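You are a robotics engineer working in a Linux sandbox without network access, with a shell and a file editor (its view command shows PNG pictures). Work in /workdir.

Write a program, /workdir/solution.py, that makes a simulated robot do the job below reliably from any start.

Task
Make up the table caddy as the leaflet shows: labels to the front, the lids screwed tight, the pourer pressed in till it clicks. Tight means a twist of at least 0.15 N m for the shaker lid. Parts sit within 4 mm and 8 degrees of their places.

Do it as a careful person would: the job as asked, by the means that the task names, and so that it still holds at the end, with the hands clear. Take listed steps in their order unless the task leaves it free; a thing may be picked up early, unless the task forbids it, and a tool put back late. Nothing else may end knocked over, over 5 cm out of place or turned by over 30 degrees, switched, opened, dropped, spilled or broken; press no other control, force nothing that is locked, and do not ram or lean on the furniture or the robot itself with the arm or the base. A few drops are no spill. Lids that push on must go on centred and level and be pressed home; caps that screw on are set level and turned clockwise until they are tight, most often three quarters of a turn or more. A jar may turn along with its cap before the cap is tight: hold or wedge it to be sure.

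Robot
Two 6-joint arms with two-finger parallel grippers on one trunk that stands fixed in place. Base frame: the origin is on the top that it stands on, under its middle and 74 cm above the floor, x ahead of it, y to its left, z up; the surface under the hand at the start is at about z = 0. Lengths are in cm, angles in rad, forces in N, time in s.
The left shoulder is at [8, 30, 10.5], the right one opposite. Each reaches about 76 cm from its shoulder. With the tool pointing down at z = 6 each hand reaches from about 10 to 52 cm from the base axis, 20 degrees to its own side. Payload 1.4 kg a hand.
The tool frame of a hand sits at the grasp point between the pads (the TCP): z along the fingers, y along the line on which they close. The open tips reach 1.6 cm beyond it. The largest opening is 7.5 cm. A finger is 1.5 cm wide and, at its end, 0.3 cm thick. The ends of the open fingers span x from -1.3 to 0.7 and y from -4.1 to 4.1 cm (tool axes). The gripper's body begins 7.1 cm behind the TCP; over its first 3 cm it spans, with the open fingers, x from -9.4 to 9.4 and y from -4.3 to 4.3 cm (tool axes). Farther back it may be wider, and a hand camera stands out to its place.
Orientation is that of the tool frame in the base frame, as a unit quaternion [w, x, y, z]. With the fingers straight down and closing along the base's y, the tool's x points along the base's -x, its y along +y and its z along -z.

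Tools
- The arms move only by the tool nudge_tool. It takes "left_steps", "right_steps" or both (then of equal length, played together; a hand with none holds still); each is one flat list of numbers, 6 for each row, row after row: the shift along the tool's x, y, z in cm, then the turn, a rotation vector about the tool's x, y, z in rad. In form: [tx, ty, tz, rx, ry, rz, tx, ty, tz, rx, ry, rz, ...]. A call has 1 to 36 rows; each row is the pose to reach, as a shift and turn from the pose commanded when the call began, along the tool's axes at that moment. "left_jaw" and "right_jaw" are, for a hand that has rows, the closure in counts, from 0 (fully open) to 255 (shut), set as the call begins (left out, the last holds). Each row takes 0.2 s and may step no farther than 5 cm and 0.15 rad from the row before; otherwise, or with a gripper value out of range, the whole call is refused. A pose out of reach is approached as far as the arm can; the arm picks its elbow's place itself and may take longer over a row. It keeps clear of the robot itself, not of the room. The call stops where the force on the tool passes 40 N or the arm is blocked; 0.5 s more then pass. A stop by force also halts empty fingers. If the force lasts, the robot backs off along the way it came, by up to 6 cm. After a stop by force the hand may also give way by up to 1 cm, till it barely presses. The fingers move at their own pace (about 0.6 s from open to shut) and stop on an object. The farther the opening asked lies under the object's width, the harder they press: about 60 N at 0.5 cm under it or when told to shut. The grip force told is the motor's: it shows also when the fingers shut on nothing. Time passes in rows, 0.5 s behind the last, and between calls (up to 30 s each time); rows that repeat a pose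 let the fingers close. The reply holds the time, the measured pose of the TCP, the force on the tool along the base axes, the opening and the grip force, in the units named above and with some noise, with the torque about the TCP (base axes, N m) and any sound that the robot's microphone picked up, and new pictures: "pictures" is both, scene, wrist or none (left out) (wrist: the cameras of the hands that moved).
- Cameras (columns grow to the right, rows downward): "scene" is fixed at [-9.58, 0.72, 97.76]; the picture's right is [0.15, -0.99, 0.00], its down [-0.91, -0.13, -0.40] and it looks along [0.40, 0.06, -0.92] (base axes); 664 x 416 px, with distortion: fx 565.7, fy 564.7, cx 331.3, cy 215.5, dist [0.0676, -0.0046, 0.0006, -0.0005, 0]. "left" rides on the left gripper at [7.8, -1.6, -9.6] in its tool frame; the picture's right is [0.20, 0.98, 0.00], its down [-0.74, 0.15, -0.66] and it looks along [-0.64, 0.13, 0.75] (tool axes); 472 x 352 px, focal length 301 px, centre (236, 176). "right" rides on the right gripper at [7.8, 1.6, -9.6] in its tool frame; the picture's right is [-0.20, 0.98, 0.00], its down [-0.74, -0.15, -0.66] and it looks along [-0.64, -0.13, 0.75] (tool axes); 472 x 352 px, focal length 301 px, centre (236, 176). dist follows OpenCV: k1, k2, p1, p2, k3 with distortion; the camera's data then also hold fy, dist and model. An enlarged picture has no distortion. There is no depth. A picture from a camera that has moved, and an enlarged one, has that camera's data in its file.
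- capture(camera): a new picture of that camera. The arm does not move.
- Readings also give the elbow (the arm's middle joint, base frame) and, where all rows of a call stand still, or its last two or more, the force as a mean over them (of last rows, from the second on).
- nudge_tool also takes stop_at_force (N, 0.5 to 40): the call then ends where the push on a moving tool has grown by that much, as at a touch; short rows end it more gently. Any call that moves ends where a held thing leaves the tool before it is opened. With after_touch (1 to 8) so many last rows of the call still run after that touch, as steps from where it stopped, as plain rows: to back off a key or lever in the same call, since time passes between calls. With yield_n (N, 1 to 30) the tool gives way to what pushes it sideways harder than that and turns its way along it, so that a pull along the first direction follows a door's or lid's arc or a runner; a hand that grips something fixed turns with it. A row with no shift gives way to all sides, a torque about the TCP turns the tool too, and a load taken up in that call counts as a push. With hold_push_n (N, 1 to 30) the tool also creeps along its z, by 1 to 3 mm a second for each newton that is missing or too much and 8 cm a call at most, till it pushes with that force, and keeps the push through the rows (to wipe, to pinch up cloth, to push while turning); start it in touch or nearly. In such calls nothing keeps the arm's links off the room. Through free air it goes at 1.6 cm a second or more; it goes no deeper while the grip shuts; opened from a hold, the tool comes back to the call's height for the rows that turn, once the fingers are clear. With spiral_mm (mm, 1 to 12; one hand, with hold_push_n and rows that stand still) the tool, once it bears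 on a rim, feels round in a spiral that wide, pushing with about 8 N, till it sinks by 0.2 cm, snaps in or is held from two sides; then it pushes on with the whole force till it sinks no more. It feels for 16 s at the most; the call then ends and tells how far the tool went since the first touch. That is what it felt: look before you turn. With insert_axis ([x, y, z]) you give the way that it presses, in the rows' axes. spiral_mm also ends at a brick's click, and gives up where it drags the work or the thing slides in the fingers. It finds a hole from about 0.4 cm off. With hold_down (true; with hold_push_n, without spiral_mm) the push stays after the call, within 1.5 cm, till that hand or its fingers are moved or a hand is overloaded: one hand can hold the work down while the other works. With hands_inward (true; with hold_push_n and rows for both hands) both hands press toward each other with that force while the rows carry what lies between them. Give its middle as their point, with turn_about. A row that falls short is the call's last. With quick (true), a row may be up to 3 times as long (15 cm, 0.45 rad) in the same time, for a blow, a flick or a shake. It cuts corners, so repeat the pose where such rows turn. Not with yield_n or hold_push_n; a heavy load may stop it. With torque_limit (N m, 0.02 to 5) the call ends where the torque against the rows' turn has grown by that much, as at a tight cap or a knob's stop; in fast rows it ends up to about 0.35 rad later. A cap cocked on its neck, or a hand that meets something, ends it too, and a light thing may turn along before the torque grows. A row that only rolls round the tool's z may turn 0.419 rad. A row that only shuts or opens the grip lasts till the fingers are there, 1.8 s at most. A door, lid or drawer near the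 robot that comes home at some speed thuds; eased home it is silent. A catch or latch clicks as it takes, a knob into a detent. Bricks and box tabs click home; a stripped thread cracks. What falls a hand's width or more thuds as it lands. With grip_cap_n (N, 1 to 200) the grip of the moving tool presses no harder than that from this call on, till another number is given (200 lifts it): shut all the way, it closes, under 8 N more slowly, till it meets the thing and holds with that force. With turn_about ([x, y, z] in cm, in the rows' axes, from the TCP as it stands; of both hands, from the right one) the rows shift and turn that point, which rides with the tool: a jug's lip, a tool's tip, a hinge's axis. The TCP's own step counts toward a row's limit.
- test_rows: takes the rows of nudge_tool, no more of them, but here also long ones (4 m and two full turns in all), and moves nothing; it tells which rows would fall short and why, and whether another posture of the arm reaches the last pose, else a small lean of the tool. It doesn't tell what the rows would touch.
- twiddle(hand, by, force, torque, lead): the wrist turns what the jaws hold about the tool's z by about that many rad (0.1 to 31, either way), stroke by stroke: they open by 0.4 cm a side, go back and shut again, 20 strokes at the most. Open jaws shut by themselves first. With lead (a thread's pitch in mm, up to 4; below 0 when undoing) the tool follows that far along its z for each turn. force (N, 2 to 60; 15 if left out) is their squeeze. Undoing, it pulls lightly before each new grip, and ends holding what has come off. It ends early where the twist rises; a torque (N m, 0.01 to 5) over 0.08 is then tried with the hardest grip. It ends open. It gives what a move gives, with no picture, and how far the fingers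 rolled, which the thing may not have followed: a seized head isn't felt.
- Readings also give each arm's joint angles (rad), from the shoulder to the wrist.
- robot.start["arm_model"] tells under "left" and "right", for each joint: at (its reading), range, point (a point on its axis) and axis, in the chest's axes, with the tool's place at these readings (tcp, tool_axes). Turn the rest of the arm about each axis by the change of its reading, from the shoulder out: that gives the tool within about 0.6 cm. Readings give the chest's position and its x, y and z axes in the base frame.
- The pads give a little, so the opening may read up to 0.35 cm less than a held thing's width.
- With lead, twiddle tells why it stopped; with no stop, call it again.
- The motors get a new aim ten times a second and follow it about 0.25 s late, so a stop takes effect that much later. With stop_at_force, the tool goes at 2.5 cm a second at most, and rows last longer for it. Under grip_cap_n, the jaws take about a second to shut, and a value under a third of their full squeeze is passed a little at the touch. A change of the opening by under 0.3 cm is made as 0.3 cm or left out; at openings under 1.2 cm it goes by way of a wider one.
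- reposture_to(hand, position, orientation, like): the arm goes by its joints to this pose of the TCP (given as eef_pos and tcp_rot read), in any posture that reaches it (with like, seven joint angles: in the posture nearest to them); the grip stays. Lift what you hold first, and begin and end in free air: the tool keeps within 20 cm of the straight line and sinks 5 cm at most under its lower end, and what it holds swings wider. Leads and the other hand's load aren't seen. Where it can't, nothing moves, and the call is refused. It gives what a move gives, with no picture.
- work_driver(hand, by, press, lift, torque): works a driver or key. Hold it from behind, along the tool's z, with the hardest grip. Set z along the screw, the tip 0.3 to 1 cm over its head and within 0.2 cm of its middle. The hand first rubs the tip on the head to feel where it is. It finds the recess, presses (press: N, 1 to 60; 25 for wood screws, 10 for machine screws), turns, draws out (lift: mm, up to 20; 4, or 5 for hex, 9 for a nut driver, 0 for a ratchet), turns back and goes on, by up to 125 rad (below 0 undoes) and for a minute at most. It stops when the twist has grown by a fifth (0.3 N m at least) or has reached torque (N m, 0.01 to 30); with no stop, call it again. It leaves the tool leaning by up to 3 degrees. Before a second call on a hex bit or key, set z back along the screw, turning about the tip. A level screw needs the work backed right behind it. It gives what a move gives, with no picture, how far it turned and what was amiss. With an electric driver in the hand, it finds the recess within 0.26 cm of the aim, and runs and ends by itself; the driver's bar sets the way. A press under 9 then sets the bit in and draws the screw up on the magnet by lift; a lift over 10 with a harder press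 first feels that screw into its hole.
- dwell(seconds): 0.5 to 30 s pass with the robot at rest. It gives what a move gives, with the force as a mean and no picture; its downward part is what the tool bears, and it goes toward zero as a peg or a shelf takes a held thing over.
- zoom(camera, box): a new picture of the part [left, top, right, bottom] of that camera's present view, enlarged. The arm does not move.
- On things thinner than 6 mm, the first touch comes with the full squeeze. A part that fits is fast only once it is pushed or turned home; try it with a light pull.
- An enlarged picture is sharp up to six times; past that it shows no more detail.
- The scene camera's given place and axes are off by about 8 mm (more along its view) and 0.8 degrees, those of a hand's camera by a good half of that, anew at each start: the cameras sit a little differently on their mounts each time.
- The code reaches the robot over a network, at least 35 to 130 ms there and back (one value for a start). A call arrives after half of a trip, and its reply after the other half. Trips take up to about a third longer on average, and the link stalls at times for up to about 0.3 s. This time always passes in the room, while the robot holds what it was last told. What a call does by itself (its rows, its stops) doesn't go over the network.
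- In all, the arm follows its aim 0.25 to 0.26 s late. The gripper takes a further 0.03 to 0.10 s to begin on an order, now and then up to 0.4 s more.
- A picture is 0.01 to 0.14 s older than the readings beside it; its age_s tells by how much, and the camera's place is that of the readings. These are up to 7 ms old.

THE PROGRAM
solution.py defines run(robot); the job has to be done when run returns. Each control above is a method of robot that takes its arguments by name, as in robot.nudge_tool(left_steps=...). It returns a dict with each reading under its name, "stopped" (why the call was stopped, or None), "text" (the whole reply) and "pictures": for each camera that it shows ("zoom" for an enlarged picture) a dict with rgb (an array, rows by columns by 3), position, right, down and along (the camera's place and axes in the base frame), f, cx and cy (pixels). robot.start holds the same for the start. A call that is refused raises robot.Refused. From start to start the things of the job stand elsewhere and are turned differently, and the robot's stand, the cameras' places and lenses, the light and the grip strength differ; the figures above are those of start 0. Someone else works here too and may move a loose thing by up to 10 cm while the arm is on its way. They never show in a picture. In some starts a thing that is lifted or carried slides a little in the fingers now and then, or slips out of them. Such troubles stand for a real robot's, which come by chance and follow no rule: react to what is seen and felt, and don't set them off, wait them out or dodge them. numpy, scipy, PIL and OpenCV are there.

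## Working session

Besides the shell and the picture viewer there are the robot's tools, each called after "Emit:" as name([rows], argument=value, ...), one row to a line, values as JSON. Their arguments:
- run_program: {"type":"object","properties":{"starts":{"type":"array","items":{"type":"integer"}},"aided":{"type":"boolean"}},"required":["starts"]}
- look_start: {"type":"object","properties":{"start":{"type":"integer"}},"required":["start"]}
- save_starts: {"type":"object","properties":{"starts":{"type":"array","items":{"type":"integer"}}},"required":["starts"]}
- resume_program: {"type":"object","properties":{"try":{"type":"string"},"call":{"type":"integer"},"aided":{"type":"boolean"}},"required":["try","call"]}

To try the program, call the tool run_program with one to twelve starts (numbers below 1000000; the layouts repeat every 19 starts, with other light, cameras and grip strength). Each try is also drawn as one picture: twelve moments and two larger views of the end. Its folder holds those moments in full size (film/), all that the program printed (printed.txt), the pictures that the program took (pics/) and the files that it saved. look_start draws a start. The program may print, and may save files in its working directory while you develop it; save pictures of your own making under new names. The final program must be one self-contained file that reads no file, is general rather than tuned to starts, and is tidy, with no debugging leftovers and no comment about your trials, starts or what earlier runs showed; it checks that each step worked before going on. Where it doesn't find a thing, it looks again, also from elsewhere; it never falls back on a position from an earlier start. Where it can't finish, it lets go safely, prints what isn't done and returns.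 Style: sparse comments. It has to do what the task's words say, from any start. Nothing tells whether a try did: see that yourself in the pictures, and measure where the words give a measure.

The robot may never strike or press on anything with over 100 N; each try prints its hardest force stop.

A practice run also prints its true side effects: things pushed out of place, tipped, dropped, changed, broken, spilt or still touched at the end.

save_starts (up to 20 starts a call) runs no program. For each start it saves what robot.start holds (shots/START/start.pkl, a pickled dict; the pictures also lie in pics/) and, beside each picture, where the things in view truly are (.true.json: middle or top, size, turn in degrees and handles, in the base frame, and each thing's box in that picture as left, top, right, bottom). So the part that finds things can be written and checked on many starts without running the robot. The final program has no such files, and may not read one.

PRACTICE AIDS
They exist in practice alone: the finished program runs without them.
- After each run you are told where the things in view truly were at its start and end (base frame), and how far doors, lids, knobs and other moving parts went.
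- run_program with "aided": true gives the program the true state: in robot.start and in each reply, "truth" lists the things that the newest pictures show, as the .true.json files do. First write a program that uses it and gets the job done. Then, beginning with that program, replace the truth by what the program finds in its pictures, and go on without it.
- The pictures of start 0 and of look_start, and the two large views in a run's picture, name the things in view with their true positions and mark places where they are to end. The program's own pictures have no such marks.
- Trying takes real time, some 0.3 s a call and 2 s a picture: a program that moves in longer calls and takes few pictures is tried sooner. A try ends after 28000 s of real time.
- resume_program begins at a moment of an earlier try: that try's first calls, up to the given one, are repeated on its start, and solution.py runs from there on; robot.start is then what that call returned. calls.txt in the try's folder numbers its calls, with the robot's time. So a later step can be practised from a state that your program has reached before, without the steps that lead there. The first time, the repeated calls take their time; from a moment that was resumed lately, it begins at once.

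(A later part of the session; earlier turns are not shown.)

```bash
cd /workdir && cat src/i_plan.py src/j_hands.py
```

```text
from h_bench import *  # BUILD


# ---------------------------------------------------------------- choosing holds

DOWN = pose(np.diag([-1.0, 1.0, -1.0]))
SPARE, LIFT, REGRASP = 1.6, 3.8, 6.0


def raised(T, height):
    return shift(np.multiply.outer(height, UP)) @ T


def backed(T, distance):
    return T @ shift(-np.multiply.outer(distance, UP))


class Holds:
    """The ways to take a kind of thing: tool poses G in its frame, and for each the width, drawback and standoff.

    A family is (width, drawback, turns about the thing's axis, tilts from above, heights on the axis, depths short of it).
    """

    def __init__(self, kind, *families):
        rows = np.concatenate([grid([width], [drawback], *rest) for width, drawback, *rest in families])
        width, drawback, turn, tilt, height, depth = rows.T
        G = backed(pose(rot(2, np.radians(turn)) @ rot(1, np.radians(tilt)), np.outer(height, UP)) @ DOWN, depth)
        backs, gaps = np.arange(0, 8.1, 0.5), np.zeros((17, len(G)))
        solids = [Solid(raised(s.T, 50), s.half, s.corner) for s in kind.solids]
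        for w in np.unique(width):
            hand = hand_spheres(1, min(w + SPARE, FULL_OPENING))
            for i, back in enumerate(backs):
                gaps[i, width == w] = clearance(apply(raised(backed(G[width == w], back), 50), hand[:, :3]), hand[:, 3], solids)
        keep = (gaps.min(0) > 0.2) & (gaps[-1] > 1.3)
        self.G, self.width, self.tilt, self.usual = G[keep], width[keep], tilt[keep], drawback[keep] < 2
        self.drawback = (drawback + 0.6 * depth + np.minimum(np.abs(tilt), 45) / 45)[keep]
        self.standoff = np.maximum(backs[(gaps > 1.3).argmax(0)], 2.5)[keep]


def jar_holds(kind, heights):
    tilts = range(-120, 121, 15)
    return Holds(kind, (4.6, 0, range(0, 360, 90), tilts, heights, (0, 0.8)),
                 (5.9, 4, range(45, 360, 90), tilts, heights, (0, 0.8)))


ROUND = range(0, 360, 15)
HOLDS = {
    SHAKER: jar_holds(SHAKER, (3.2, 4.6)),
    CRUET: jar_holds(CRUET, (4.4, 6.0, 7.3)),
    LID: Holds(LID, (4.4, 0, ROUND, range(-180, 180, 15), [0.95], [1.13])),
    POURER: Holds(POURER, (2.5, 0, ROUND, range(-30, 31, 15), [2.1], [1.15]),
                  (2.5, 0, ROUND, [s * t for s in (-1, 1) for t in range(45, 106, 15)], [2.3], [1.1]),
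                  (0.66, 2, ROUND, (-105, -90, -75, -60, 60, 75, 90, 105), (4.4, 5.2), [1.0]),
                  (1.7, 2, ROUND, (-105, -90, -75, 75, 90, 105), [0.0], [1.1])),
    SIGN: Holds(SIGN, (0.48, 0, (90, 270), range(-105, 106, 15), (10.2, 11.7), [0]),
                (5.56, 1.9, (0, 180), range(-105, 106, 15), [11.5], (0, 1.45))),
}


def awkwardness(arm, thing, poses, lift, among=True):
    """For each pose of a thing and each hold on it, how hard it is for the arm to come and go; inf if it can't."""
    holds = HOLDS[thing.kind]
    tools = poses[:, None] @ holds.G
    cost = np.full(tools.shape[:2], np.inf)
    for width in np.unique(holds.width):
        opening = min(width + SPARE, FULL_OPENING)
        hand = hand_spheres(arm.sign, opening)[::2]
        p, g = np.nonzero(among & (holds.width == width) & (tools[..., 2, 2] < 0.2))
        above = (tools[p, g, 2, :3] @ hand[:, :3].T - hand[:, 3]).min(1, initial=9) + tools[p, g, 2, 3] > 0
        p, g = p[above], g[above]
        T, back = tools[p, g], holds.standoff[g]
        stages = np.stack([T, backed(T, back / 2), backed(T, back), raised(T, lift)])
        near = (arm.leeway(backward(inv(arm.base(arm.errors)) @ stages) - arm.errors[3:9]) > 0).all(0)
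        if near.any():
            Q, p, g = arm.solve(stages[:, near]), p[near], g[near]
            leeway = arm.leeway(Q).min(0)
            gap = arm.gaps(np.nan_to_num(Q).reshape(-1, 6), opening, (thing,), alone=True).reshape(4, -1).min(0)
            hard = 3 * ramp(leeway, 0.25, 0.02) ** 2 + 3 * ramp(gap, 1.3, 0.1) ** 2 + holds.drawback[g]
            cost[p, g] = np.where((leeway > 0.02) & (gap > 0.12), hard, np.inf)
    return cost


def on_floor(kind, T, floor):
    return raised(T, floor - apply(T, kind.corners)[..., 2].min(-1))


def resting_places(thing, room):
    """Poses on the free table where a thing may be set down: the usual way up, or lying as it is."""
    kind, y = thing.kind, room["caddy"].T[1, 3]
    solids = room.solids((thing,))
    spots = grid(np.arange(15, 34), y + np.arange(-22, 23), [0.4])
    gap = np.min([s.distance(apply(inv(s.T), spots)) for s in solids], 0)
    spots = spots[distinct(spots, np.minimum(gap, 8) + 0.01 * spots[:, 0], 5, 6)] * (1, 1, 0)
    ways = [next(R for R, lift in kind.rests if not lift)]
    level = kind.seated(on_floor(kind, thing.T, 0), [0])
    if level is not None and abs(level[2, 2]) < 0.1 and kind is not SIGN:
        on_edge = kind.sides == 4 and np.abs(level[2, :2]).min() > 0.5
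        ways += list(level[:3, :3] @ rot(2, np.radians([0, -45, 45] if on_edge else [0])))
    R = (rot(2, np.radians(np.arange(0, 360, 20)))[:, None] @ ways).reshape(-1, 3, 3)
    poses = on_floor(kind, pose(R, spots[:, None] - R @ kind.middle).reshape(-1, 4, 4), 0)
    spheres = thing.spheres()
    P = apply(poses, spheres[:, :3])
    return poses[np.min([s.distance(apply(inv(s.T), P)).min(1) for s in solids], 0) > 1.5]


@dataclass
class Goal:
    """Where a thing is to end, how high above that it is brought, and what each hold costs an arm there besides."""
    T: np.ndarray
    hover: float
    extra: object = lambda arm: 0.0


@dataclass
class Leg:
    """One carry: the thing, as the jaws will hold it, is taken from start to end."""
    arm: Arm
    hold: int
    start: np.ndarray
    end: np.ndarray
    final: bool
    cost: float


def plan(arms, thing, goal, whim):
    """The first leg of the easiest way to a goal; without one, to an upright stand. whim shuffles the choice."""
    kind, holds = thing.kind, HOLDS[thing.kind]
    rolls = np.radians([0, -12, 12, -24, 24] if kind.sides == 4 and abs(thing.T[2, 2]) < 0.3 else [0])
    starts = on_floor(kind, thing.T @ spin(2, rolls), thing.corners[:, 2].min())
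    take = np.array([awkwardness(arm, thing, starts, LIFT) + 12 * np.abs(rolls)[:, None] for arm in arms])
    take += whim * arms[0].random.random(take.shape)
    finals, finish = np.zeros((0, 4, 4)), np.zeros((2, 0, len(holds.G)))
    if goal:
        finals = goal.T @ kind.symmetries[:1 if thing.faced else None:15 if kind.round else 1]
        finish = np.array([awkwardness(arm, thing, finals, goal.hover) + goal.extra(arm) for arm in arms])
    ends, put, direct = finals, finish, finish.min(1, initial=np.inf)
    total = take.min(1) + direct
    for among in (holds.usual | np.isfinite(take).any((0, 1)), True):
        if total.min() < (np.inf if among is True else take.min() + min(direct.min(), 99) + REGRASP):
            break
        places = resting_places(thing, arms[0].room)
        rest = np.array([awkwardness(arm, thing, places, LIFT, among) for arm in arms])
        to_go = np.where((places[:, 2, 2] > 0.9) & (goal is None), 0, np.inf)
        for _ in range(3):
            onward = np.minimum(direct, (rest + to_go[:, None] + REGRASP).min(1, initial=np.inf))
            to_go = np.minimum(to_go, (rest + onward[:, None]).min((0, 2)))
        ends, put = np.r_[finals, places], np.concatenate([finish, rest + to_go[:, None] + REGRASP], 1)
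        total = take.min(1) + put.min(1, initial=np.inf)
    if np.isinf(total.min()):
        raise Trouble(f"no arm can bring the {thing.name} to its place")
    a, g = np.unravel_index(total.argmin(), total.shape)
    end = put[a, :, g].argmin()
    return Leg(arms[a], g, starts[take[a, :, g].argmin()], ends[end], end < len(finals), total.min())
from i_plan import *  # BUILD


# ---------------------------------------------------------------- handling things

class Hands(Bench):
    """Taking, carrying and setting down, each checked by sight."""

    def glance(self, arm):
        return screen_off(arm.look(), self.room.things)

    def grasp(self, thing, leg):
        arm, holds = self.use(leg.arm), HOLDS[thing.kind]
        G, width, standoff = holds.G[leg.hold], holds.width[leg.hold], holds.standoff[leg.hold]
        arm.jaws(min(width + SPARE + 3 * apart(thing.T, leg.start)[1], FULL_OPENING))
        Q = arm.solve(backed(leg.start @ G, standoff + np.array([1.5, 0.7, 0])))
        good = (arm.leeway(Q) > 0.03) & (arm.gaps(np.nan_to_num(Q)) > arm.margin)
        arm.travel(Q[good.argmax() if good.any() else -1])
        shot = self.glance(arm)
        fit = coloured(thing, track(thing, thing.T, shot, on_table(thing, thing.T, 0.4, 0.2, 0.015, 0.05)), [shot])
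        say("   pregrasp %.2f %.2f %.0f" % (merit(fit), fit.colour, fit.amount), fit.T[:3, 3] - thing.T[:3, 3], shot=shot, fits=[(thing, fit.T)])  # DEBUG
        if merit(fit) < 0.5:
            raise Trouble(f"the {thing.name} is no longer where it was")
        T = fit.T @ inv(thing.T) @ leg.start @ G
        arm.glide(backed(T, standoff))
        arm.settle(backed(T, standoff), 0.15, 2)
        if arm.glide(T, 0.8) or apart(arm.tool(), T)[0] > 0.7:
            arm.glide(backed(T, standoff))
            raise Trouble(f"the hand met something on its way to the {thing.name}")
        arm.settle(T, 0.08, 4)
        arm.jaws(0)
        say("   shut", arm=arm, T=T)  # DEBUG
        if not -0.45 < arm.opening - width < 0.45:
            self.release(arm, width, standoff)
            raise Trouble(f"the jaws did not close well on the {thing.name}")
        arm.held, arm.grip, arm.leg, arm.clasp = thing, inv(G), leg, arm.opening
        thing.T = leg.start = T @ arm.grip

    def lift(self, arm):
        stopped = arm.glide(raised(arm.leg.start @ inv(arm.grip), LIFT + 0.3), 0.7)
        if stopped:
            raise Trouble(f"the {arm.held.name} could not be lifted: {stopped}")
        self.check_hold(arm)

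    def check_hold(self, arm):
        """Measures how a thing sits in the fingers, in which it may have slid; gives the picture."""
        thing = arm.held
        if arm.emptied():
            raise Trouble(f"the {thing.name} slipped out of the fingers")
        shot, fits = self.glance(arm), []
        tool = arm.tool(shot.q, shot.way)
        holds = HOLDS[thing.kind]
        # A jar that keeps the jaws wider than its faces is rolled between them.
        roll = 0.6 * max(arm.opening - holds.width[arm.leg.hold] + 0.02, 0) * (thing.name in PRINT)
        # A slight swing of the flat sign does not show from here.
        swing = 0.002 if thing.kind is SIGN else 0.05
        tries = [(tool @ grip, 0.2, swing) for grip in (arm.grip, inv(holds.G[arm.leg.hold]))]
        tries += [(raised(tool @ arm.grip, -drop), 0.6, 0.15) for drop in (0.7, 2, 3.5, 5)]
        for T, slide, swing in tries:
            prior = spread(thing, T, tool, slide, 0.06, slide, 0.012, swing, 0.012)
            prior = np.linalg.inv(np.linalg.inv(prior) + np.diag([0] * 5 + [roll ** 2]))
            fits.append(coloured(thing, track(thing, T, shot, prior), [shot]))
        fit = fits[np.argmax([merit(fit) for fit in fits] + np.array([0.07, 0.05, 0, 0, 0, 0]))]
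        say("   hold %.2f %.2f %.0f" % (merit(fit), fit.colour, fit.amount), untwist(inv(tool) @ fit.T @ inv(arm.grip)) * (1, 1, 1, 57, 57, 57), shot=shot, fits=[(thing, fit.T)])  # DEBUG
        if fit is not fits[0]: say(" slid %.2f %.2f" % (merit(fit), merit(fits[0])), untwist(inv(tool) @ fit.T @ inv(arm.grip)) * (1, 1, 1, 57, 57, 57), versus(Thing(thing.name, thing.kind, fit.T, thing.faced)))  # DEBUG
        if merit(fit) > 0.47:
            arm.grip, thing.T = inv(tool) @ fit.T, fit.T
        elif fits[0].amount > 35:
            raise Trouble(f"the {thing.name} cannot be made out in the fingers")
        if abs(arm.opening - arm.clasp) > 0.6:
            raise Trouble(f"the {thing.name} has slid from its hold")
        return screen_off(shot, self.room.things)

    def poise(self, arm, T, hover, locate):
        """Carries a thing to a height over its place T, which locate finds anew in each picture.

        Gives the tool's pose for that place.
        """
        arm.travel(arm.solve(raised(T @ inv(arm.grip), hover)))
        for _ in range(5):
            found = locate(self.check_hold(arm))
            tool = (arm.held.alike(found) if arm.held.kind.round else found) @ inv(arm.grip)
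            far, turned = apart(arm.tool(), raised(tool, hover))
            say("   poise", arm=arm, T=raised(tool, hover))  # DEBUG
            if far < 0.3 and turned < 0.025:
                return tool
            if arm.gaps(arm.line(arm.tool(), T @ inv(arm.grip))[-1:])[0] < -0.15 or arm.glide(raised(tool, hover)):
                break
            arm.settle(raised(tool, hover), 0.1, 3)
        raise Trouble(f"the {arm.held.name} could not be brought over its place")

    def lower(self, arm, tool):
        """Lets the held thing down till it bears on something; gives how high over the tool pose that is."""
        for height in np.arange(arm.tool()[2, 3] - tool[2, 3] - 0.4, -1.4, -0.4):
            arm.settle(raised(tool, height), 0, 1)
            say("   lower", arm=arm, T=raised(tool, height))  # DEBUG
            if arm.tool()[2, 3] - tool[2, 3] - height + 0.06 * (arm.force[2] + arm.held.kind.weight) > 0.58 or arm.emptied():
                break
        return arm.tool()[2, 3] - tool[2, 3]

    def feed(self, arm, aim, rim, pitch):
        """Feels the held thing down into an opening whose rim it meets so high over its place.

        aim() gives the tool's pose for that place; it is asked anew after every few misses.
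        """
        for k in range(24):
            if k % 4 == 0:
                T = tool = aim()
                over = rim + 0.45
            else:
                T = shift(pitch * np.sqrt(k) * np.array([np.cos(2.4 * k), np.sin(2.4 * k), 0])) @ tool
            arm.settle(raised(T, over), 0.05, 6)
            say("   over", arm=arm, T=raised(T, over))  # DEBUG
            reached = self.lower(arm, T)
            if arm.emptied():
                raise Trouble(f"the {arm.held.name} slipped out of the fingers")
            if reached < min(0.7, rim / 2):
                return
            over = max(reached, rim - 0.3) + 0.5
            arm.glide(raised(T, over))
        raise Trouble(f"the {arm.held.name} does not go in")

    def release(self, arm, width, standoff):
        arm.held = None
        arm.relax()
        arm.jaws(min(width + SPARE - 0.4, FULL_OPENING))
        arm.withdraw(standoff)

    def let_go(self, arm, T):
        """Leaves the held thing at T."""
        holds, thing = HOLDS[arm.held.kind], arm.held
        self.release(arm, holds.width[arm.leg.hold], holds.standoff[arm.leg.hold] + 0.5)
        thing.T = T

    def set_down(self, arm, T):
        tool = self.poise(arm, T, 2.0, lambda shot: T)
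        arm.glide(raised(tool, 0.6), 0.5)
        self.lower(arm, tool)
        self.let_go(arm, T)

    def put_back(self, arm):
        """Sets the held thing down by feel, where it was taken from or on the free table."""
        with contextlib.suppress(Trouble):
            self.check_hold(arm)
        thing = arm.held
        places = np.r_[[arm.leg.start], resting_places(thing, self.room), [on_floor(thing.kind, thing.T, 0)]]
        tools = places @ inv(arm.grip)
        Q = arm.solve(np.array([tools, raised(tools, LIFT)]))
        good = (arm.leeway(Q).min(0) > 0) & (arm.gaps(np.nan_to_num(Q[0]), alone=True) > -0.15)
        far, turned = apart(arm.tool(), tools)
        cost = np.where(good, far + 10 * turned + 15 * (np.arange(len(far)) > 0), np.inf)
        best = np.r_[cost[:-1], 1e3].argmin()
        T, tool = places[best], tools[best]
        say(" put back", best, T[:3, 3], T[2, 2])  # DEBUG
        if norm(arm.tool()[:2, 3] - tool[:2, 3]) > 1 or turned[best] > 0.1:
            arm.rise(arm.aim[2, 3] + 4)
            arm.travel(Q[1, best])
        arm.settle(raised(tool, max(arm.tool()[2, 3] - tool[2, 3], 0.5)), 0.1, 3)
        rim = self.lower(arm, tool)
        if rim > 0.8 and T[2, 2] > 0.99 and thing.kind in (SIGN, POURER):
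            self.feed(arm, lambda: tool, rim, 0.1)
        self.let_go(arm, T)

    def spot_caddy(self, shot):
        fit = track(self.caddy, self.caddy.T, shot, spread(self.caddy, self.caddy.T, self.caddy.T, 0.3, 0.3, 0.15, 0.006, 0.006, 0.015))
        say("   caddy %.2f %.0f" % (fit.support, fit.amount), untwist(inv(self.caddy.T) @ fit.T) * (1, 1, 1, 57, 57, 57), shot=shot, fits=[(self.caddy, fit.T)])  # DEBUG
        if fit.amount < 30:
            return self.caddy.T
        if fit.support < 0.55:
            raise Trouble("the caddy is no longer where it was")
        return fit.T
```

```bash
cd /workdir && cat src/k_job.py; cat dev/harness.py dev/inject.py dev/loud0.py dev/surv.py dev/off.py
```

```text
from j_hands import *  # BUILD


# ---------------------------------------------------------------- the job

LID_TOUCH, LID_HOME, POURER_HOME, SIGN_FOOT = 7.6, 7.0, 11.2, 1.0
TURN, PITCH, TIGHT = 0.04, 0.045, 0.4


def stroke(arm, T, G, skip):
    """The longest run of tool poses by which an arm can turn a lid at T clockwise with the hold G."""
    tools = T @ spin(2, -np.arange(0, 4 * np.pi, TURN)) @ G
    Q = arm.solve(np.array([tools, raised(tools, 1.2), raised(tools, -1.2)]))
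    good = np.flatnonzero((arm.leeway(Q).min(0) > 0.03) & (arm.gaps(np.nan_to_num(Q[0]), 6.2, skip, alone=True) > 0.5))
    return tools[max(np.split(good, np.flatnonzero(np.diff(good) > 1) + 1), key=len)]


def stroke_costs(arm, T, skip):
    holds = HOLDS[LID]
    cost = np.full(len(holds.G), np.inf)
    for tilt in (-30, -15, 0, 15):
        angle = TURN * len(stroke(arm, T, holds.G[holds.tilt == tilt][0], skip))
        cost[holds.tilt == tilt] = 5 * ramp(angle, 4, 1) + abs(tilt) / 30 if angle > 0.9 else np.inf
    return cost


class Job(Hands):
    """The leaflet's steps."""

    pressed = False

    def fetch(self, thing, goal, whim):
        """Ends with a thing in a hand that can bring it to its goal."""
        for _ in range(5):
            self.inspect(thing)
            leg = plan(self.arms, thing, goal if thing.faced or thing.name not in PRINT else None, whim)
            say(" leg", versus(thing), leg.arm.side, "tilt %.0f w%.1f cost %.1f" % (HOLDS[thing.kind].tilt[leg.hold], HOLDS[thing.kind].width[leg.hold], leg.cost), "final" if leg.final else leg.end[:3, 3])  # DEBUG
            self.grasp(thing, leg)
            self.lift(leg.arm)
            if leg.final:
                return leg.arm
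            self.set_down(leg.arm, leg.end)
        raise Trouble(f"the {thing.name} cannot be turned the right way")

    def gauge(self, thing, under=None):
        """Measures a thing that has been put in its place; gives its pose on what is under it, as seen in the same pictures."""
        shots = []
        for _ in range(4):
            shots.append(self.close_up(thing, shots, also=under))
            fit = fuse(thing, thing.T, shots[-2:])
            say("   gauge %.2f" % merit(fit), shot=shots[-1], fits=[(thing, fit.T)])  # DEBUG
            if len(shots) > 1 and merit(fit) > LIKELY:
                thing.move_to(fit.T)
                return inv(fuse(under, under.T, shots[-2:]).T if under else self.spot_caddy(shots[-1])) @ thing.T
        self.relocate(thing)
        raise Trouble(f"the {thing.name} is not where it was put")

    def spot(self, thing, shot):
        fit = coloured(thing, track(thing, thing.T, shot, on_table(thing, thing.T, 0.15, 0.08, 0.008, 0.03)), [shot])
        say("   spot %.2f %.0f" % (merit(fit), fit.amount), fit.T[:3, 3] - thing.T[:3, 3], shot=shot, fits=[(thing, fit.T)])  # DEBUG
        if fit.amount < 45:
            return fit.T if fit.support > 0.4 else thing.T
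        if merit(fit) < 0.45:
            raise Trouble(f"the {thing.name} is no longer where it was")
        return fit.T

    def pocket(self, jar, whim):
        place = shift((POCKET_X, POCKETS[jar.name], POCKET_FLOOR))
        if not sits(jar, self.caddy.T @ place):
            goal = Goal(self.caddy.T @ place, 3.0)
            arm = self.fetch(jar, goal, whim)
            aim = partial(self.poise, arm, goal.T, goal.hover, lambda shot: self.spot_caddy(shot) @ place)
            self.feed(arm, aim, CADDY_TOP - POCKET_FLOOR, 0.12)
            self.let_go(arm, goal.T)
        jar.faced = False
        self.inspect(jar)
        say(" pocketed", versus(jar))  # DEBUG
        if not (jar.faced and sits(jar, self.caddy.T @ place)):
            raise Trouble(f"the {jar.name} does not sit right")

    def cap(self, jar, whim):
        if whim:
            self.pocket(jar, whim)
        start = raised(jar.T, LID_TOUCH)
        lids = [thing for thing in self.room.things if thing.kind is LID]
        lids = [lid for lid in lids if not self.in_caddy(lid) or norm(lid.T[:2, 3] - start[:2, 3]) < 4] or lids
        lid = min(lids, key=lambda lid: norm(lid.middle - start[:3, 3]))
        goal = Goal(start, 1.4, lambda arm: stroke_costs(arm, start, (jar, lid)))
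        again = centred(inv(jar.T) @ lid.T, LID_TOUCH + 0.4)
        if again:
            leg = plan(self.arms, lid, goal, whim)
            arm, G = leg.arm, HOLDS[LID].G[leg.hold]
            lid.T = leg.start = stroke(arm, lid.T, G, (jar, lid))[3] @ inv(G)
            self.grasp(lid, leg)
        else:
            arm = self.fetch(lid, goal, whim)
            first = stroke(arm, start, inv(arm.grip), (jar, lid))[3] @ arm.grip
            tool = self.poise(arm, first, goal.hover, lambda shot: raised(self.spot(jar, shot), LID_TOUCH))
            arm.settle(raised(tool, 0.8), 0.04)
            for height in (0.4, 0.0, -0.3):
                arm.settle(raised(tool, height), 0, 1)
                say("   seat", arm=arm, T=tool)  # DEBUG
            if arm.emptied():
                raise Trouble("the lid slipped out of the fingers")
            lid.T = tool @ arm.grip
        turned = self.screw(arm, jar, lid)
        seat = self.gauge(lid, jar)
        say(" capped %.1f" % turned, versus(lid), versus(jar), seat[:3, 3])  # DEBUG
        if not centred(seat, LID_HOME + (0.6 if turned > 5 or again else 0.25)):
            raise Trouble(f"the {jar.name} shaker's lid is not down")

    def screw(self, arm, jar, lid):
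        """Turns a lid that is held on its jar till it is tight, pressing on it so that the caddy stays put.

        Gives the angle that it took.
        """
        G, arm.held, snug, turned = inv(arm.grip), None, False, 0.0
        for _ in range(14):
            tools = stroke(arm, lid.T, G, (jar, lid))
            k, sunk = apart(arm.tool(), tools)[1].argmin(), 0.0
            if arm.opening > 5:
                arm.play(arm.solve(tools[k::-3]))
                arm.settle(tools[0], 0.08, 3)
                arm.jaws(0)
                k = 0
            while k < len(tools) - 1 and not arm.emptied():
                part = tools[[k + 1] * 3] if snug else tools[k + 1:k + 37]
                sunk = min(sunk + PITCH * TURN * len(part), lid.T[2, 3] - jar.T[2, 3] - LID_HOME)
                stopped = arm.play(arm.solve(raised(part, -sunk - (1.2 if snug else 0.5))), torque_limit=0.6 if snug else 0.15)
                k, before = apart(arm.tool(arm.aimed()), tools)[1].argmin(), k
                turned += TURN * (k - before)
                say("   turn", k, "%.2f" % sunk, arm=arm, T=raised(tools[k], -sunk))  # DEBUG
                if snug and (arm.torque[2] > TIGHT or stopped):
                    k = apart(arm.tool(), tools)[1].argmin()
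                    lid.T = raised(tools[k], -sunk) @ inv(G) @ spin(2, 0.09)
                    arm.glide(lid.T @ G, 0.4)
                    self.release(arm, 4.4, 3.0)
                    return turned
                snug = snug or stopped or arm.torque[2] > 0.18
            lid.T = raised(lid.T, -sunk)
            arm.glide(raised(tools[k], -sunk), 0.6)
            arm.jaws(6)
            G = HOLDS[LID].G[arm.leg.hold]
        raise Trouble("the lid does not take")

    def plug(self, cruet, pourer, whim):
        if whim:
            self.pocket(cruet, whim)
        holds, home = HOLDS[POURER], raised(cruet.T, POURER_HOME)
        # The wrist gives way too much to press with a hold from the side.
        sideways = np.abs(holds.tilt) > 30
        goal = Goal(home, 2.3, lambda arm: np.where(holds.usual, 4.0 * sideways, np.inf))
        if not centred(inv(cruet.T) @ pourer.T, POURER_HOME + 0.6):
            arm = self.fetch(pourer, goal, whim)
            aim = partial(self.poise, arm, arm.leg.end, goal.hover, lambda shot: raised(self.spot(cruet, shot), POURER_HOME))
            self.feed(arm, aim, 1.3, 0.1)
            if sideways[arm.leg.hold]:
                self.let_go(arm, home)
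                if not centred(self.gauge(pourer, cruet), POURER_HOME + 0.6):
                    raise Trouble("the pourer is not in the neck")
        if not any(arm.held for arm in self.arms):
            self.grasp(pourer, plan(self.arms, pourer, goal, whim))
        arm = next(arm for arm in self.arms if arm.held)
        clicked, firm = self.press(arm)
        self.let_go(arm, home)
        # A pourer that is home already gives no second click.
        done, self.pressed = clicked or (firm and self.pressed), clicked or firm
        seat = self.gauge(pourer, cruet)
        say(" plugged", versus(pourer), versus(cruet), seat[:3, 3])  # DEBUG
        if not (done and centred(seat, POURER_HOME + 0.6)):
            raise Trouble("the pourer has not clicked in")

    def press(self, arm):
        """Pushes the held thing straight down, harder and harder; tells if it clicked, and if it took the full push."""
        tool, arm.sounds = arm.tool(), []
        for _ in range(40):
            arm.settle(raised(tool, arm.tool()[2, 3] - tool[2, 3] - 0.45), 0, 1, 0.4)
            say("   press", arm=arm, T=tool)  # DEBUG
            clicked, firm = any("snap" in heard or "click" in heard for heard in arm.sounds), arm.force[2] > 22
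            if clicked or firm:
                break
        return clicked, firm

    def post(self, sign, whim):
        slot = shift((*SLOT[:2], SIGN_FOOT))
        goal = Goal(self.caddy.T @ slot, SLOT[2] - SIGN_FOOT + 0.9)
        if not sits(sign, goal.T):
            arm = self.fetch(sign, goal, whim)
            self.feed(arm, partial(self.line_up, arm, goal.hover), SLOT[2] - SIGN_FOOT, 0.12)
            self.leave_plumb(arm)
        for tries_left in range(max(2 - whim, 0), -1, -1):
            seat = self.gauge(sign)
            say(" posted", versus(sign), (inv(slot) @ seat)[:3, 3], "lean %.1f" % (57.3 * seat[0, 2]))  # DEBUG
            if not sits(sign, goal.T):
                raise Trouble("the sign does not sit right")
            if abs(seat[0, 2]) < 0.028 or not tries_left:
                return
            leg = plan(self.arms, sign, goal, whim)
            self.grasp(sign, leg)
            self.watch(leg.arm)
            self.leave_plumb(leg.arm)

    def line_up(self, arm, hover):
        """Holds the sign over its slot; gives the tool's pose that puts it in."""
        place = inv(self.caddy.T) @ arm.leg.end
        T = self.poise(arm, arm.leg.end, hover, lambda shot: self.spot_caddy(shot) @ place) @ arm.grip
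        self.watch(arm)
        arm.grip = inv(arm.tool()) @ self.side_view(arm, T @ inv(place))
        return T @ inv(arm.grip)

    def watch(self, arm):
        """Brings the other hand's camera in line with the edge of the held sign."""
        with contextlib.suppress(Trouble):
            self.come_near(arm.held, [], grid((-0.6, 0.6), [0.8 * arm.other.sign], [0]) @ self.caddy.T[:3, :3].T)

    def side_view(self, arm, caddy):
        """The held sign's pose as the other hand sees it next to the caddy, which is taken to be at the given pose."""
        sign = arm.held
        shot = screen_off(arm.other.look(np.r_[sign.corners, apply(caddy, block((-1, -4, 3), (5, 4, 3)))]), self.room.things)
        shot.screens += [(arm, arm.tool(), faces_of(piece)) for piece in finger_corners(arm.opening + 0.2)]
        shot.T = caddy @ inv(self.spot_caddy(shot)) @ shot.T
        fit = track(sign, sign.T, shot, spread(sign, sign.T, caddy, 0.2, 0.03, 0.1, 0.003, 0.03, 0.01))
        say("   side %.1f %.2f %.0f" % (57.3 * (inv(caddy) @ fit.T)[0, 2], fit.support, fit.amount), fit.T[:3, 3] - sign.T[:3, 3], arm=arm, shot=shot, fits=[(sign, fit.T)])  # DEBUG
        return fit.T if fit.support > 0.5 and fit.amount > 25 else sign.T

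    def leave_plumb(self, arm):
        """Stands the held sign plumb in its slot, so that it doesn't tip, and lets it go."""
        arm.relax()
        for _ in range(4):
            lean = (inv(self.caddy.T) @ self.side_view(arm, self.caddy.T))[0, 2]
            if abs(lean) < 0.005:
                break
            foot = pose(self.caddy.T[:3, :3], arm.held.T[:3, 3])
            arm.settle(foot @ spin(1, -lean) @ inv(foot) @ arm.tool(), 0.03, 4)
        self.let_go(arm, arm.held.T)

    # ------------------------------------------------------------ seeing it through

    def recover(self):
        """Frees the hands after a step has gone wrong, and finds again what may have moved."""
        self.room.unknown, dropped = [], []
        for arm in self.arms:
            arm.relax()
            if arm.held and arm.emptied():
                dropped.append(arm.held)
                arm.held = None
            elif arm.held:
                self.put_back(arm)
            elif arm.opening > 0.3 and arm.reply[arm.side + "_grip_force"] > 10:
                self.release(arm, arm.opening, 3.0)
            arm.rise()
        for thing in dropped:
            self.relocate(thing)
        if self.awake:
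            self.check_caddy()

    def persist(self, step, *things):
        """Tries a step, each time less bound to the easiest way; tells whether it got done."""
        for attempt in range(8):
            try:
                if attempt:
                    self.recover()
                step(*things, attempt)
                return True
            except Exception as trouble:
                print(f"setback: {trouble}")
                say(" ", blame())  # DEBUG
                snap(self, "trouble%d" % len(ROBOT.log))  # DEBUG
        return False

    def make_up(self):
        """Works through the leaflet; gives what is left undone."""
        if not self.persist(self.wake):
            return ["everything"]
        snap(self, "wake")  # DEBUG
        shakers, cruet = [self.room[name] for name in ("cheese", "chilli", "oregano")], self.room["oil"]
        steps = [(f"{jar.name} shaker in its pocket", self.pocket, jar) for jar in shakers]
        steps += [(f"lid tight on the {jar.name} shaker", self.cap, jar) for jar in shakers]
        steps += [("cruet in its pocket", self.pocket, cruet), ("pourer pressed in", self.plug, cruet, self.room["pourer"]),
                  ("sign in its slot", self.post, self.room["sign"])]
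        while steps and self.persist(*steps[0][1:]):
            steps.pop(0)
            snap(self, str(9 - len(steps)))  # DEBUG
        return [step[0] for step in steps]

    def stand_clear(self):
        for arm in self.arms:
            try:
                if arm.held and not arm.emptied():
                    self.put_back(arm)
            except Exception:
                self.lower(arm, raised(arm.tool(), -arm.held.corners[:, 2].min()))
                self.let_go(arm, arm.held.T)
            arm.held = None
            arm.rise()
        for arm in self.arms:
            with contextlib.suppress(Trouble):
                arm.park()


def sits(thing, T, near=0.6, askew=0.14):
    far, turned = apart(thing.T, T if thing.name in PRINT else thing.alike(T))
    return far < near and turned < askew


def centred(seat, height):
    """Whether a cap with this pose on its jar is level on the neck, no higher than given."""
    return norm(seat[:2, 3]) < 0.65 and height - 2 < seat[2, 3] < height and seat[2, 2] > np.cos(0.1)


def run(robot):
    job = Job(robot)
    undone = job.make_up()
    job.stand_clear()
    print("not done: " + "; ".join(undone) if undone else "the caddy is made up")
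import pickle,time as _time,traceback,os
np.set_printoptions(precision=2,suppress=True,linewidth=200)
FULL={'cheese':'cheese shaker','chilli':'chilli shaker','oregano':'oregano shaker','oil':'oil cruet','lid':'shaker lid','pourer':'oil pourer','sign':'table number sign','rest':'sign rest','leaflet':'caddy leaflet','caddy':'table caddy','board':'parts board'}
KINDS=dict(PARTS,caddy=CADDY,leaflet=LEAFLET,board=BOARD,cup=CUP,rest=REST)
SHOTS=[]; LINES=[]; LOUD=globals().get('LOUD',1)
class Logged:
    def __init__(s,robot):
        s._r=robot; s.start=robot.start; s.Refused=robot.Refused; s.log=[('start',{},dict(robot.start))]; s.truth=[]; s._t(robot.start)
    def _t(s,r):
        new=[t for t in r.get('truth') or [] if 'size' in t]
        s.truth=[o for o in s.truth if not any(t['name']==o['name'] and ('lid' not in t['name'] or norm(np.subtract(t['centre'],o['centre']))<3) for t in new)]+new
    def __getattr__(s,n):
        def f(**k):
            r=getattr(s._r,n)(**k); s._t(r); s.log.append((n,k,{a:b for a,b in r.items() if a!='pictures'}))
            odd=[l for l in r['text'].split('\n') if any(w in l.lower() for w in('sound','heard','click','thud','stopped','out of reach','crack'))]
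            if odd: say('  !',' '.join(odd)[:200])
            return {a:b for a,b in r.items() if a!='truth'}
        return f
def versus(th):
    ts=[t for t in ROBOT.truth if th.name in FULL and t['name'].endswith(FULL[th.name])]
    tilt=np.degrees(np.arccos(np.clip(th.T[2,2],-1,1))); own='%s %s t%.0f y%.0f'%(th.name,th.middle.round(1),tilt,np.degrees(np.arctan2(th.T[1,0],th.T[0,0])))
    if not ts: return own
    t=min(ts,key=lambda t:norm(th.middle-t['centre'])); d=th.middle-t['centre']
    yaw=np.degrees(wrap(np.arctan2(th.T[1,0],th.T[0,0])-np.radians(t['yaw']+90),2*np.pi if th.faced else np.pi/2)) if t['tilt']<30 and not th.kind.round else 0
    bad=norm(d[:2] if th.name in('board','caddy') else d)>.4 or abs(tilt-t['tilt'])>4 or abs(yaw)>4
    return '%s%s d%s t%.0f/%d y%.0f%s'%('BAD ' if bad else '',th.name,d.round(2),tilt,t['tilt'],yaw,' faced' if th.faced else '')
def strip(s): return dict(rgb=s.rgb,f=s.f,cx=s.c[0]+.5,cy=s.c[1]+.5,T=s.T,covered=s.covered,side=s.arm.side,tint=getattr(s.arm,'tint',None))
def say(*a,arm=None,T=None,shot=None,fits=()):
    a=list(a)
    if arm:
        r,h=arm.reply,arm.side; a+=['F',r[h+'_force'],'Mz',r[h+'_wrist_torque'][2],'op',r[h+'_opening']]
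        if T is not None: a+=['err',arm.tool()[:3,3]-T[:3,3],'%.1f'%(57.3*apart(arm.tool(),T)[1])]
    if shot is not None:
        SHOTS.append((len(ROBOT.log)-1,a[0].strip(),strip(shot),[(t.name,T) for t,T in fits],list(ROBOT.truth))); a+=['#%d'%(len(SHOTS)-1)]
        if ROBOT.truth: a+=[versus(Thing(t.name,t.kind,T,t.faced)) for t,T in fits]
    line=' '.join(map(str,a)); LINES.append('%d %s'%(len(ROBOT.log)-1,line))
    if len(line)-len(line.lstrip())<=LOUD: print(LINES[-1])
def snap(b,tag):
    n=len(ROBOT.log)-1+globals().get('BASE',0)
    arms=[{k:getattr(a,k) for k in('errors','way','aim','seat','tint','margin','grip','clasp') if hasattr(a,k)}|dict(leg=a.leg and (a.leg.hold,a.leg.start,a.leg.end,a.leg.final,a.leg.cost),held=a.held and b.room.things.index(a.held),lens=dict(rgb=a.lens.rgb,f=a.lens.f,cx=a.lens.c[0]+.5,cy=a.lens.c[1]+.5)) for a in b.arms]
    pickle.dump(dict(n=n,arms=arms,cal=b.calibration and [b.calibration.sightings[a] for a in b.arms],things=[(t.name,t.T,t.faced) for t in b.room.things]),open(f'snap_{tag}.pkl','wb')); LINES.append(f'snap {tag} call {n} MB {peak()}')
def restore(cls,robot,path):
    global BASE
    D=pickle.load(open(path,'rb')); BASE=D['n']
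    pics={h:dict(d['lens'],right=[1,0,0],down=[0,1,0],along=[0,0,1],position=[0,0,0]) for h,d in zip(SIDES,D['arms'])}
    robot.start=dict(robot.start,pictures=pics); b=cls(robot)
    for n,T,f in D['things']: b.room.add(Thing(n,KINDS[n],T,f))
    b.caddy=b.room['caddy']; x,y=b.caddy.T[:2,3]; b.room.fence(x+36,y+63,y-76)
    b.awake=True; b.calibration=Calibration(b.arms,b.caddy)
    for a,s in zip(b.arms,D.get('cal') or [[(np.zeros(6),)]]*2): b.calibration.sightings[a]=s
    for a,d in zip(b.arms,D['arms']):
        for k,v in d.items():
            if k not in('lens','held'): setattr(a,k,v)
        a.leg=d.get('leg') and Leg(a,*d['leg']); a.postures=a.stances(); a.held=d['held'] and b.room.things[d['held']]
    return b
def peak(): return __import__('resource').getrusage(0).ru_maxrss//1024
def blame(): return ' < '.join('%s:%d'%(f.name,f.lineno) for f in traceback.extract_tb(__import__('sys').exc_info()[2])[::-1][:5])
_run=run
_init=Job.__init__
def _i(s,r):
    global JOB
    JOB=s; _init(s,r)
Job.__init__=_i
def run(robot):
    global ROBOT
    ROBOT=R=Logged(robot); t=_time.process_time()
    try: _run(R)
    except Exception:
        print(' < '.join('%s:%d'%(f.name,f.lineno) for f in traceback.extract_tb(__import__('sys').exc_info()[2])[::-1]),traceback.format_exc().split('\n')[-2]); snap(JOB,'end')
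    finally:
        print('calls',len(R.log),'cpu %.0f'%(_time.process_time()-t),'MB',peak()); pickle.dump(R.log,open('log.pkl','wb')); pickle.dump(SHOTS,open('shots.pkl','wb')); open('lines.txt','w').write('\n'.join(LINES)+'\n')
# drops the held thing now and then, for practice
_rng=np.random.default_rng(); _left=[globals().get('DROPS',4)]; _done=set()
_travel,_play=Arm.travel,Arm.play
def travel(s,goal):
    s.doom=bool(s.held and _left[0] and id(s.held) not in _done and _rng.random()<globals().get('RATE',0.45))
    try: _travel(s,goal)
    finally: s.doom=False
def play(s,Q,**k):
    if not getattr(s,'doom',False): return _play(s,Q,**k)
    s.doom=False; n=int(_rng.integers(1,len(Q)+1)); _left[0]-=1; _done.add(id(s.held))
    stopped=_play(s,Q[:n],**k)
    if stopped: return stopped
    say(' INJECT',s.held.name,n,len(Q),s.held.middle.round(1),'bottom %.1f'%s.held.corners[:,2].min())
    s.jaws(s.opening+0.9); s.jaws(0)
    return 'injected'
Arm.travel,Arm.play=travel,play
LOUD=0
# offline survey shots of a run: b,truth=survey_of(run)
from off import *
import json,os
def survey_of(run):
    d=f'/workdir/runs/{run}'; L=pickle.load(open(d+'/log.pkl','rb'))
    snaps=sorted(glob.glob(d+'/snap_*.pkl'),key=lambda f:pickle.load(open(f,'rb'))['n'])
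    b=load(run,run+'/'+os.path.basename(snaps[0])[:-4],0)
    first=int(next(l for l in open(d+'/lines.txt') if ' seek ' in l).split()[0])
    files=sorted((f for f in glob.glob(d+'/pics/*.png') if not os.path.basename(f).startswith('000')),key=lambda f:int(os.path.basename(f).split('_')[0]))
    calls=[(i,k) for i,(n,k,r) in enumerate(L) if n in('capture','zoom')]
    b.shots=[]
    for (i,k),f in zip(calls,files):
        if i>first: break
        j=json.load(open(f[:-3]+'json')); arm=b.arms[k['camera']=='right']; assert k['camera'] in f
        pic=dict(j,rgb=cv2.imread(f)[:,:,::-1].copy()); s=Shot(pic,None); s.arm,s.way=arm,np.zeros(6); arm.opening=0
        s.q=backward(inv(arm.foot)@picture_pose(pic)@inv(arm.seat)); s.T=arm.tool(s.q,s.way)@arm.mount()
        for piece in arm.blinds(): s.cover(piece,0.05)
        b.shots.append(s)
    truth=[]
    for n,k,r in L[:first+1]:
        for t in r.get('truth') or []:
            if 'size' in t and not any(t['name']==u['name'] and norm(np.subtract(t['centre'],u['centre']))<2 for u in truth): truth.append(t)
    return b,truth
# offline state: b=load(run,snap,call)
from common import *
from k_job import *
import builtins; builtins.say=lambda *a,**k:None; builtins.versus=lambda t:''
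src=open('/workdir/dev/harness.py').read(); exec(src[:src.index('_run=run')].replace('def say','def _say'))
class R:
    Refused=RuntimeError
def load(run,snap,call=-1):
    r=R(); r.start=[x[2] for x in pickle.load(open(f'/workdir/runs/{run}/log.pkl','rb'))[:call+1 or None] if 'left_opening' in x[2]][-1]; return restore(Job,r,f'/workdir/runs/{snap}.pkl')
```

```bash
cd /workdir && ls runs | tr '\n' ' '; cat dev/col4.py dev/common.py dev/sub.py dev/build.py dev/ov.py dev/mer.py; df -h /workdir | tail -1; du -sh runs
```

```text
002_start1 003_start14 004_start0 004_start4 005_start14 006_start13 006_start18 007_start0 007_start1 007_start10 007_start11 007_start12 007_start15 007_start17 007_start3 007_start5 007_start6 007_start7 007_start9 008_start4 009_start4 010_start4 011_start11 011_start18 012_start12 012_start13 012_start15 012_start7 013_start4 014_start4 015_start4 016_start4 017_start4 018_start4 019_start4 020_start4 021_start4 022_start20 022_start21 023_start20 023_start22 023_start24 023_start26 024_start21 024_start24 024_start30 024_start31 025_start21 026_start21 027_start25 027_start27 027_start28 027_start29 027_start32 027_start34 028_start28 028_start33 028_start35 028_start36 029_start33 029_start37 029_start38 029_start42 030_start43 030_start44 030_start45 030_start46 from surv import *
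def truth_T(t,kind):
    R=rot(2,np.radians(t['yaw']+90)); return pose(R,np.array(t['centre'])-R@kind.middle)
out={}
for d in sorted(glob.glob('/workdir/runs/0[123]*')):
    run=d.split('/')[-1]
    try: b,truth=survey_of(run)
    except Exception as e: continue
    if len(b.shots)<10: continue
    row=[]
    for name,kind,pts in (('sign',SIGN,grid([0],[-2.2,-1.6,1.6,2.2],np.arange(9.5,13.7,.5))),('pourer',POURER,grid([-.4,0,.4],[-.4,0,.4],[1.8,2.2])),('caddy',CADDY,grid([3,4],np.arange(-14,15,2),[4.6]))):
        t=next((t for t in truth if t['name'].endswith(FULL[name])),None)
        if not t or t['tilt']>20: continue
        P=apply(truth_T(t,kind),pts)
        for s in b.shots:
            uv=s.project(P); ok=s.open_at(uv)&(apply(inv(s.T),P)[:,2]>3)
            w=unit(s.eye-P.mean(0))
            if ok.mean()<.5 or norm(s.eye-P.mean(0))>45 or (name=='sign' and abs(w[0])<.25): continue
            tones=raw_tones(s)-s.arm.tint; med=np.median(tones[s.covered==0][::7],0)
            v=np.median(s.at(tones,uv[ok]),0); out.setdefault(name,[]).append((run,s.arm.side,*v,v[2]-med[2],float(np.median(s.at(cue(s,name if name!='caddy' else 'sign'),uv[ok]))),*s.arm.tint))
pickle.dump(out,open('/workdir/v/col4.pkl','wb'))
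for name,rows in out.items():
    A=np.array([r[2:] for r in rows]); print(name,len(rows),len({r[0] for r in rows}))
    for p in (0,1,5,25,50,75,95,99,100): print('  ',p,np.percentile(A,p,0))
for run in sorted({r[0] for r in out['sign']}):
    A=np.array([r[2:] for r in out['sign'] if r[0]==run]); print(run,len(A),np.median(A,0),'cue mean %.2f'%A[:,4].mean())
import sys,pickle,glob,time; sys.path[:0]=['/workdir/src','/workdir/dev']
from c_shapes import *
from mont import mont
np.set_printoptions(precision=2,suppress=True,linewidth=200)
RUNS=sorted(glob.glob('/workdir/runs/00[67]_start*'),key=lambda s:int(s.split('start')[1]))
def quat(q): return Rotation.from_quat([q[1],q[2],q[3],q[0]]).as_matrix()
def read_pose(r,h): return pose(quat(r[h+'_tcp_rot']),r[h+'_eef_pos'])
def cam_pose(p): return pose(Rotation.from_matrix(np.c_[p['right'],p['down'],p['along']]).as_matrix(),p['position'])
def draw(shot,items,sc=1,im=None):
    if im is None: im=cv2.resize(shot.rgb[:,:,::-1],None,fx=sc,fy=sc,interpolation=cv2.INTER_CUBIC)
    for shape,T,*col in items:
        i=shape.seen(apply(inv(T),shot.eye)); P=apply(T,shape.P[i]); uv=shot.project(P); ok=shot.open_at(uv)&(apply(inv(shot.T),P)[:,2]>1)
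        for p in uv[ok]: cv2.circle(im,tuple(np.round(((p+.5)*sc-.5)*16).astype(int).tolist()),10,col[0] if col else (255,0,255),-1,cv2.LINE_AA,4)
    return im
def sub(f,a,b):
    f='/workdir/src/'+f if '/' not in f else f
    s=open(f).read(); assert s.count(a)==1,(f,a,s.count(a)); open(f,'w').write(s.replace(a,b))
def cut(f,a,b,new):
    f='/workdir/src/'+f if '/' not in f else f
    s=open(f).read(); assert s.count(a)==1,(f,a,s.count(a)); i=s.index(a); j=s.index(b,i+1) if b else len(s); open(f,'w').write(s[:i]+new+s[j:])
import sys,glob,re
# build.py [extra files...]: joins src/*.py (and the extras) into solution.py
parts=[open(f).read() for f in sorted(glob.glob('/workdir/src/*.py'))+sys.argv[1:]]
imports=[]; out=[]
for i,p in enumerate(parts):
    lines=[l for l in p.split('\n') if not l.endswith('# BUILD') and (sys.argv[1:] or not l.endswith('# DEBUG'))]
    if 0<i<len(parts)-len(sys.argv[1:]):
        imports+=[l for l in lines if re.match(r'(from|import) ',l)]; lines=[l for l in lines if not re.match(r'(from|import) ',l)]
    out.append('\n'.join(lines).strip('\n'))
a='from scipy.spatial.transform import Rotation'
out[0]=out[0].replace(a,'\n'.join(sorted(set(imports+[a]))))
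open('/workdir/solution.py','w').write('\n\n\n'.join(out)+'\n')
# ov.py RUN scale cols idx.. : overlays of said shots
from common import *
from h_bench import *
KINDS=dict(PARTS,caddy=CADDY,leaflet=LEAFLET,board=BOARD,cup=CUP,rest=REST)
S=pickle.load(open(f'runs/{sys.argv[1]}/shots.pkl','rb')); ims=[]
for k in sys.argv[4:]:
    n,tag,d,fits,_=S[int(k.rstrip('r'))]; s=Shot(d,d['T']); s.covered=d['covered']
    im=draw(s,[] if k.endswith('r') else [(KINDS[n].shape,T) for n,T in fits],float(sys.argv[2])); cv2.putText(im,k+' '+tag[:20],(5,20),0,.6,(255,0,0),2); ims.append(im)
cv2.imwrite('v/a.png',mont(ims,int(sys.argv[3]),1))
import re,glob,numpy as np,sys,collections
np.set_printoptions(precision=2,suppress=True,linewidth=200)
D=collections.defaultdict(list)
for f in glob.glob('/workdir/runs/%s*/lines.txt'%sys.argv[1]):
    for l in open(f):
        m=re.search(r'measure (\w+) (\d) (\S+) (\S+) (\S+) (\S+) #\d+ (BAD )?\w+ d\[(.*?)\] t(\d+)/(\d+)',l)
        if m:
            d=np.array(m[8].split(),float); good=np.linalg.norm(d)<.8 and abs(int(m[9])-int(m[10]))<12
            far=np.linalg.norm(d)>3
            if good or far: D[m[1] if m[1] in('lid','sign','pourer','oil') else 'shaker',min(int(m[2]),2),'good' if good else 'FAR'].append([float(m[3]),float(m[4]),float(m[6])])
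for k in sorted(D):
    A=np.array(D[k]); ps=(0,2,10,50) if k[2]=='good' else (50,90,100)
    print(k,len(A),'merit',np.percentile(A[:,0],ps),'support',np.percentile(A[:,1],ps),'colour',np.percentile(A[:,2],ps))
/dev/vda        252G  7.4G   74G  10% /
5.4G	runs
```

```bash
cd /workdir && head -40 runs/030_start44/lines.txt | cut -c1-220; ls runs/030_start44
```

```text
48    seek oil 0.79 0.61 318 0.85 [ 40. -41.   2.]
48    seek oregano 0.71 0.52 668 0.82 [ 47. -29.   2.] 0.60 0.44 732 0.67 [ 55. -27.   2.]
50    measure oregano 1 0.65 0.47 151 0.87 #0 BAD oregano d[-0.34  0.57 -0.02] t90/90 y0
52    measure oregano 2 0.68 0.50 300 0.79 #1 oregano d[-0.06 -0.06 -0.02] t90/90 y0
52    seek chilli 0.83 0.67 498 0.72 [32. 24.  1.]
52    seek cheese 0.83 0.61 748 0.91 [43. 20.  1.]
52    seek lid 0.90 0.73 223 0.89 [27. 34.  1.]
52    seek lid 0.84 0.75 242 0.54 [26. 22.  1.] 0.44 0.35 177 0.50 [ 25. -35.   2.]
52    seek lid 0.78 0.68 243 0.55 [ 23. -26.   1.] 0.44 0.35 177 0.50 [ 25. -35.   2.]
52    seek sign 0.68 0.85 20 0.76 [ 15. -21.  10.] 0.61 0.57 89 0.48 [23.  9. 12.]
54    measure sign 1 0.24 0.28 99 0.00 #2 BAD sign d[-13.5   -2.87  -0.82] t0/3 y-29
57    measure sign 1 0.36 0.43 82 0.00 #3 BAD sign d[-14.4   46.77  -0.82] t0/3 y-7
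68    seek sign 0.71 0.79 24 0.88 [26. 66. 12.] 0.63 0.60 36 0.84 [39. 54. 12.]
71    measure sign 1 0.23 0.26 101 0.00 #4 BAD sign d[-5.68 88.65  3.35] t89/3 y4
73    measure sign 1 0.33 0.40 63 0.00 #5 BAD sign d[-9.75 83.11  4.31] t91/3 y22
84    seek sign 0.71 0.79 24 0.88 [26. 66. 12.] 0.63 0.60 36 0.84 [39. 54. 12.]
87    measure sign 1 0.22 0.25 101 0.00 #6 BAD sign d[-5.46 88.34  3.8 ] t92/3 y22
89    measure sign 1 0.32 0.40 61 0.00 #7 BAD sign d[-9.39 82.57  4.89] t88/3 y-26
100   seek:1494 < take_stock:1476 < wake:1402 < persist:2168
snap trouble101 call 100 MB 535
154    seek oil 0.81 0.62 592 0.83 [ 40. -41.   2.]
154    seek oregano 0.73 0.53 683 0.84 [ 47. -29.   2.] 0.56 0.41 774 0.60 [ 55. -27.   2.]
156    measure oregano 1 0.65 0.48 150 0.87 #8 BAD oregano d[-0.33  0.32 -0.02] t90/90 y0
158    measure oregano 2 0.67 0.50 300 0.78 #9 oregano d[-0.08 -0.16 -0.02] t90/90 y0
158    seek chilli 0.79 0.65 664 0.64 [32. 24.  1.]
158    seek cheese 0.85 0.63 688 0.92 [43. 20.  1.]
158    seek lid 0.88 0.70 224 0.88 [27. 34.  1.]
158    seek lid 0.87 0.75 284 0.63 [26. 22.  1.]
158    seek lid 0.80 0.72 215 0.50 [ 23. -26.   1.] 0.47 0.36 284 0.52 [ 23. -34.   2.]
158    seek sign 0.61 0.58 85 0.46 [23.  9. 12.] 0.60 0.66 31 0.63 [25. 23. 13.]
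161    measure sign 1 0.34 0.40 82 0.00 #10 BAD sign d[-14.54  47.2   -0.82] t0/3 y-9
163    measure sign 1 0.26 0.30 82 0.00 #11 BAD sign d[-18.58  45.72   2.58] t90/3 y-30
174    seek sign 0.64 0.52 67 0.86 [28. 64. 14.] 0.61 0.48 75 0.84 [40. 46. 12.]
177    measure sign 1 0.42 0.42 83 0.25 #12 BAD sign d[ 1.07 83.27  5.27] t94/3 y39
179    measure sign 1 0.49 0.47 84 0.36 #13 BAD sign d[ 3.8  87.85  3.55] t92/3 y-37
181    measure sign 2 0.54 0.46 197 0.46 #14 BAD sign d[ 7.55 89.76 -0.82] t0/3 y-10
183    measure sign 3 0.47 0.42 299 0.28 #15 BAD sign d[ 7.18 89.91 -0.82] t0/3 y-10
194    seek sign 0.64 0.52 67 0.86 [28. 64. 14.] 0.61 0.48 75 0.84 [40. 46. 12.]
197    measure sign 1 0.42 0.42 81 0.25 #16 BAD sign d[ 2.22 83.58  4.66] t89/3 y44
199    measure sign 1 0.47 0.43 90 0.41 #17 BAD sign d[ 4.8  87.44  4.63] t90/3 y-6
calls.txt
film
film.png
lines.txt
log.pkl
pics
printed.txt
shots.pkl
snap_1.pkl
snap_2.pkl
snap_3.pkl
snap_4.pkl
snap_trouble101.pkl
snap_trouble1127.pkl
snap_trouble1261.pkl
snap_trouble1372.pkl
snap_trouble1433.pkl
snap_trouble1500.pkl
snap_trouble1528.pkl
snap_trouble1658.pkl
snap_trouble1699.pkl
snap_trouble1738.pkl
snap_trouble1779.pkl
snap_trouble1820.pkl
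snap_trouble1861.pkl
snap_trouble1902.pkl
snap_trouble1941.pkl
snap_trouble213.pkl
snap_trouble321.pkl
snap_trouble432.pkl
snap_trouble545.pkl
snap_trouble721.pkl
snap_trouble762.pkl
snap_trouble782.pkl
snap_trouble965.pkl
snap_wake.pkl
solution.py
```

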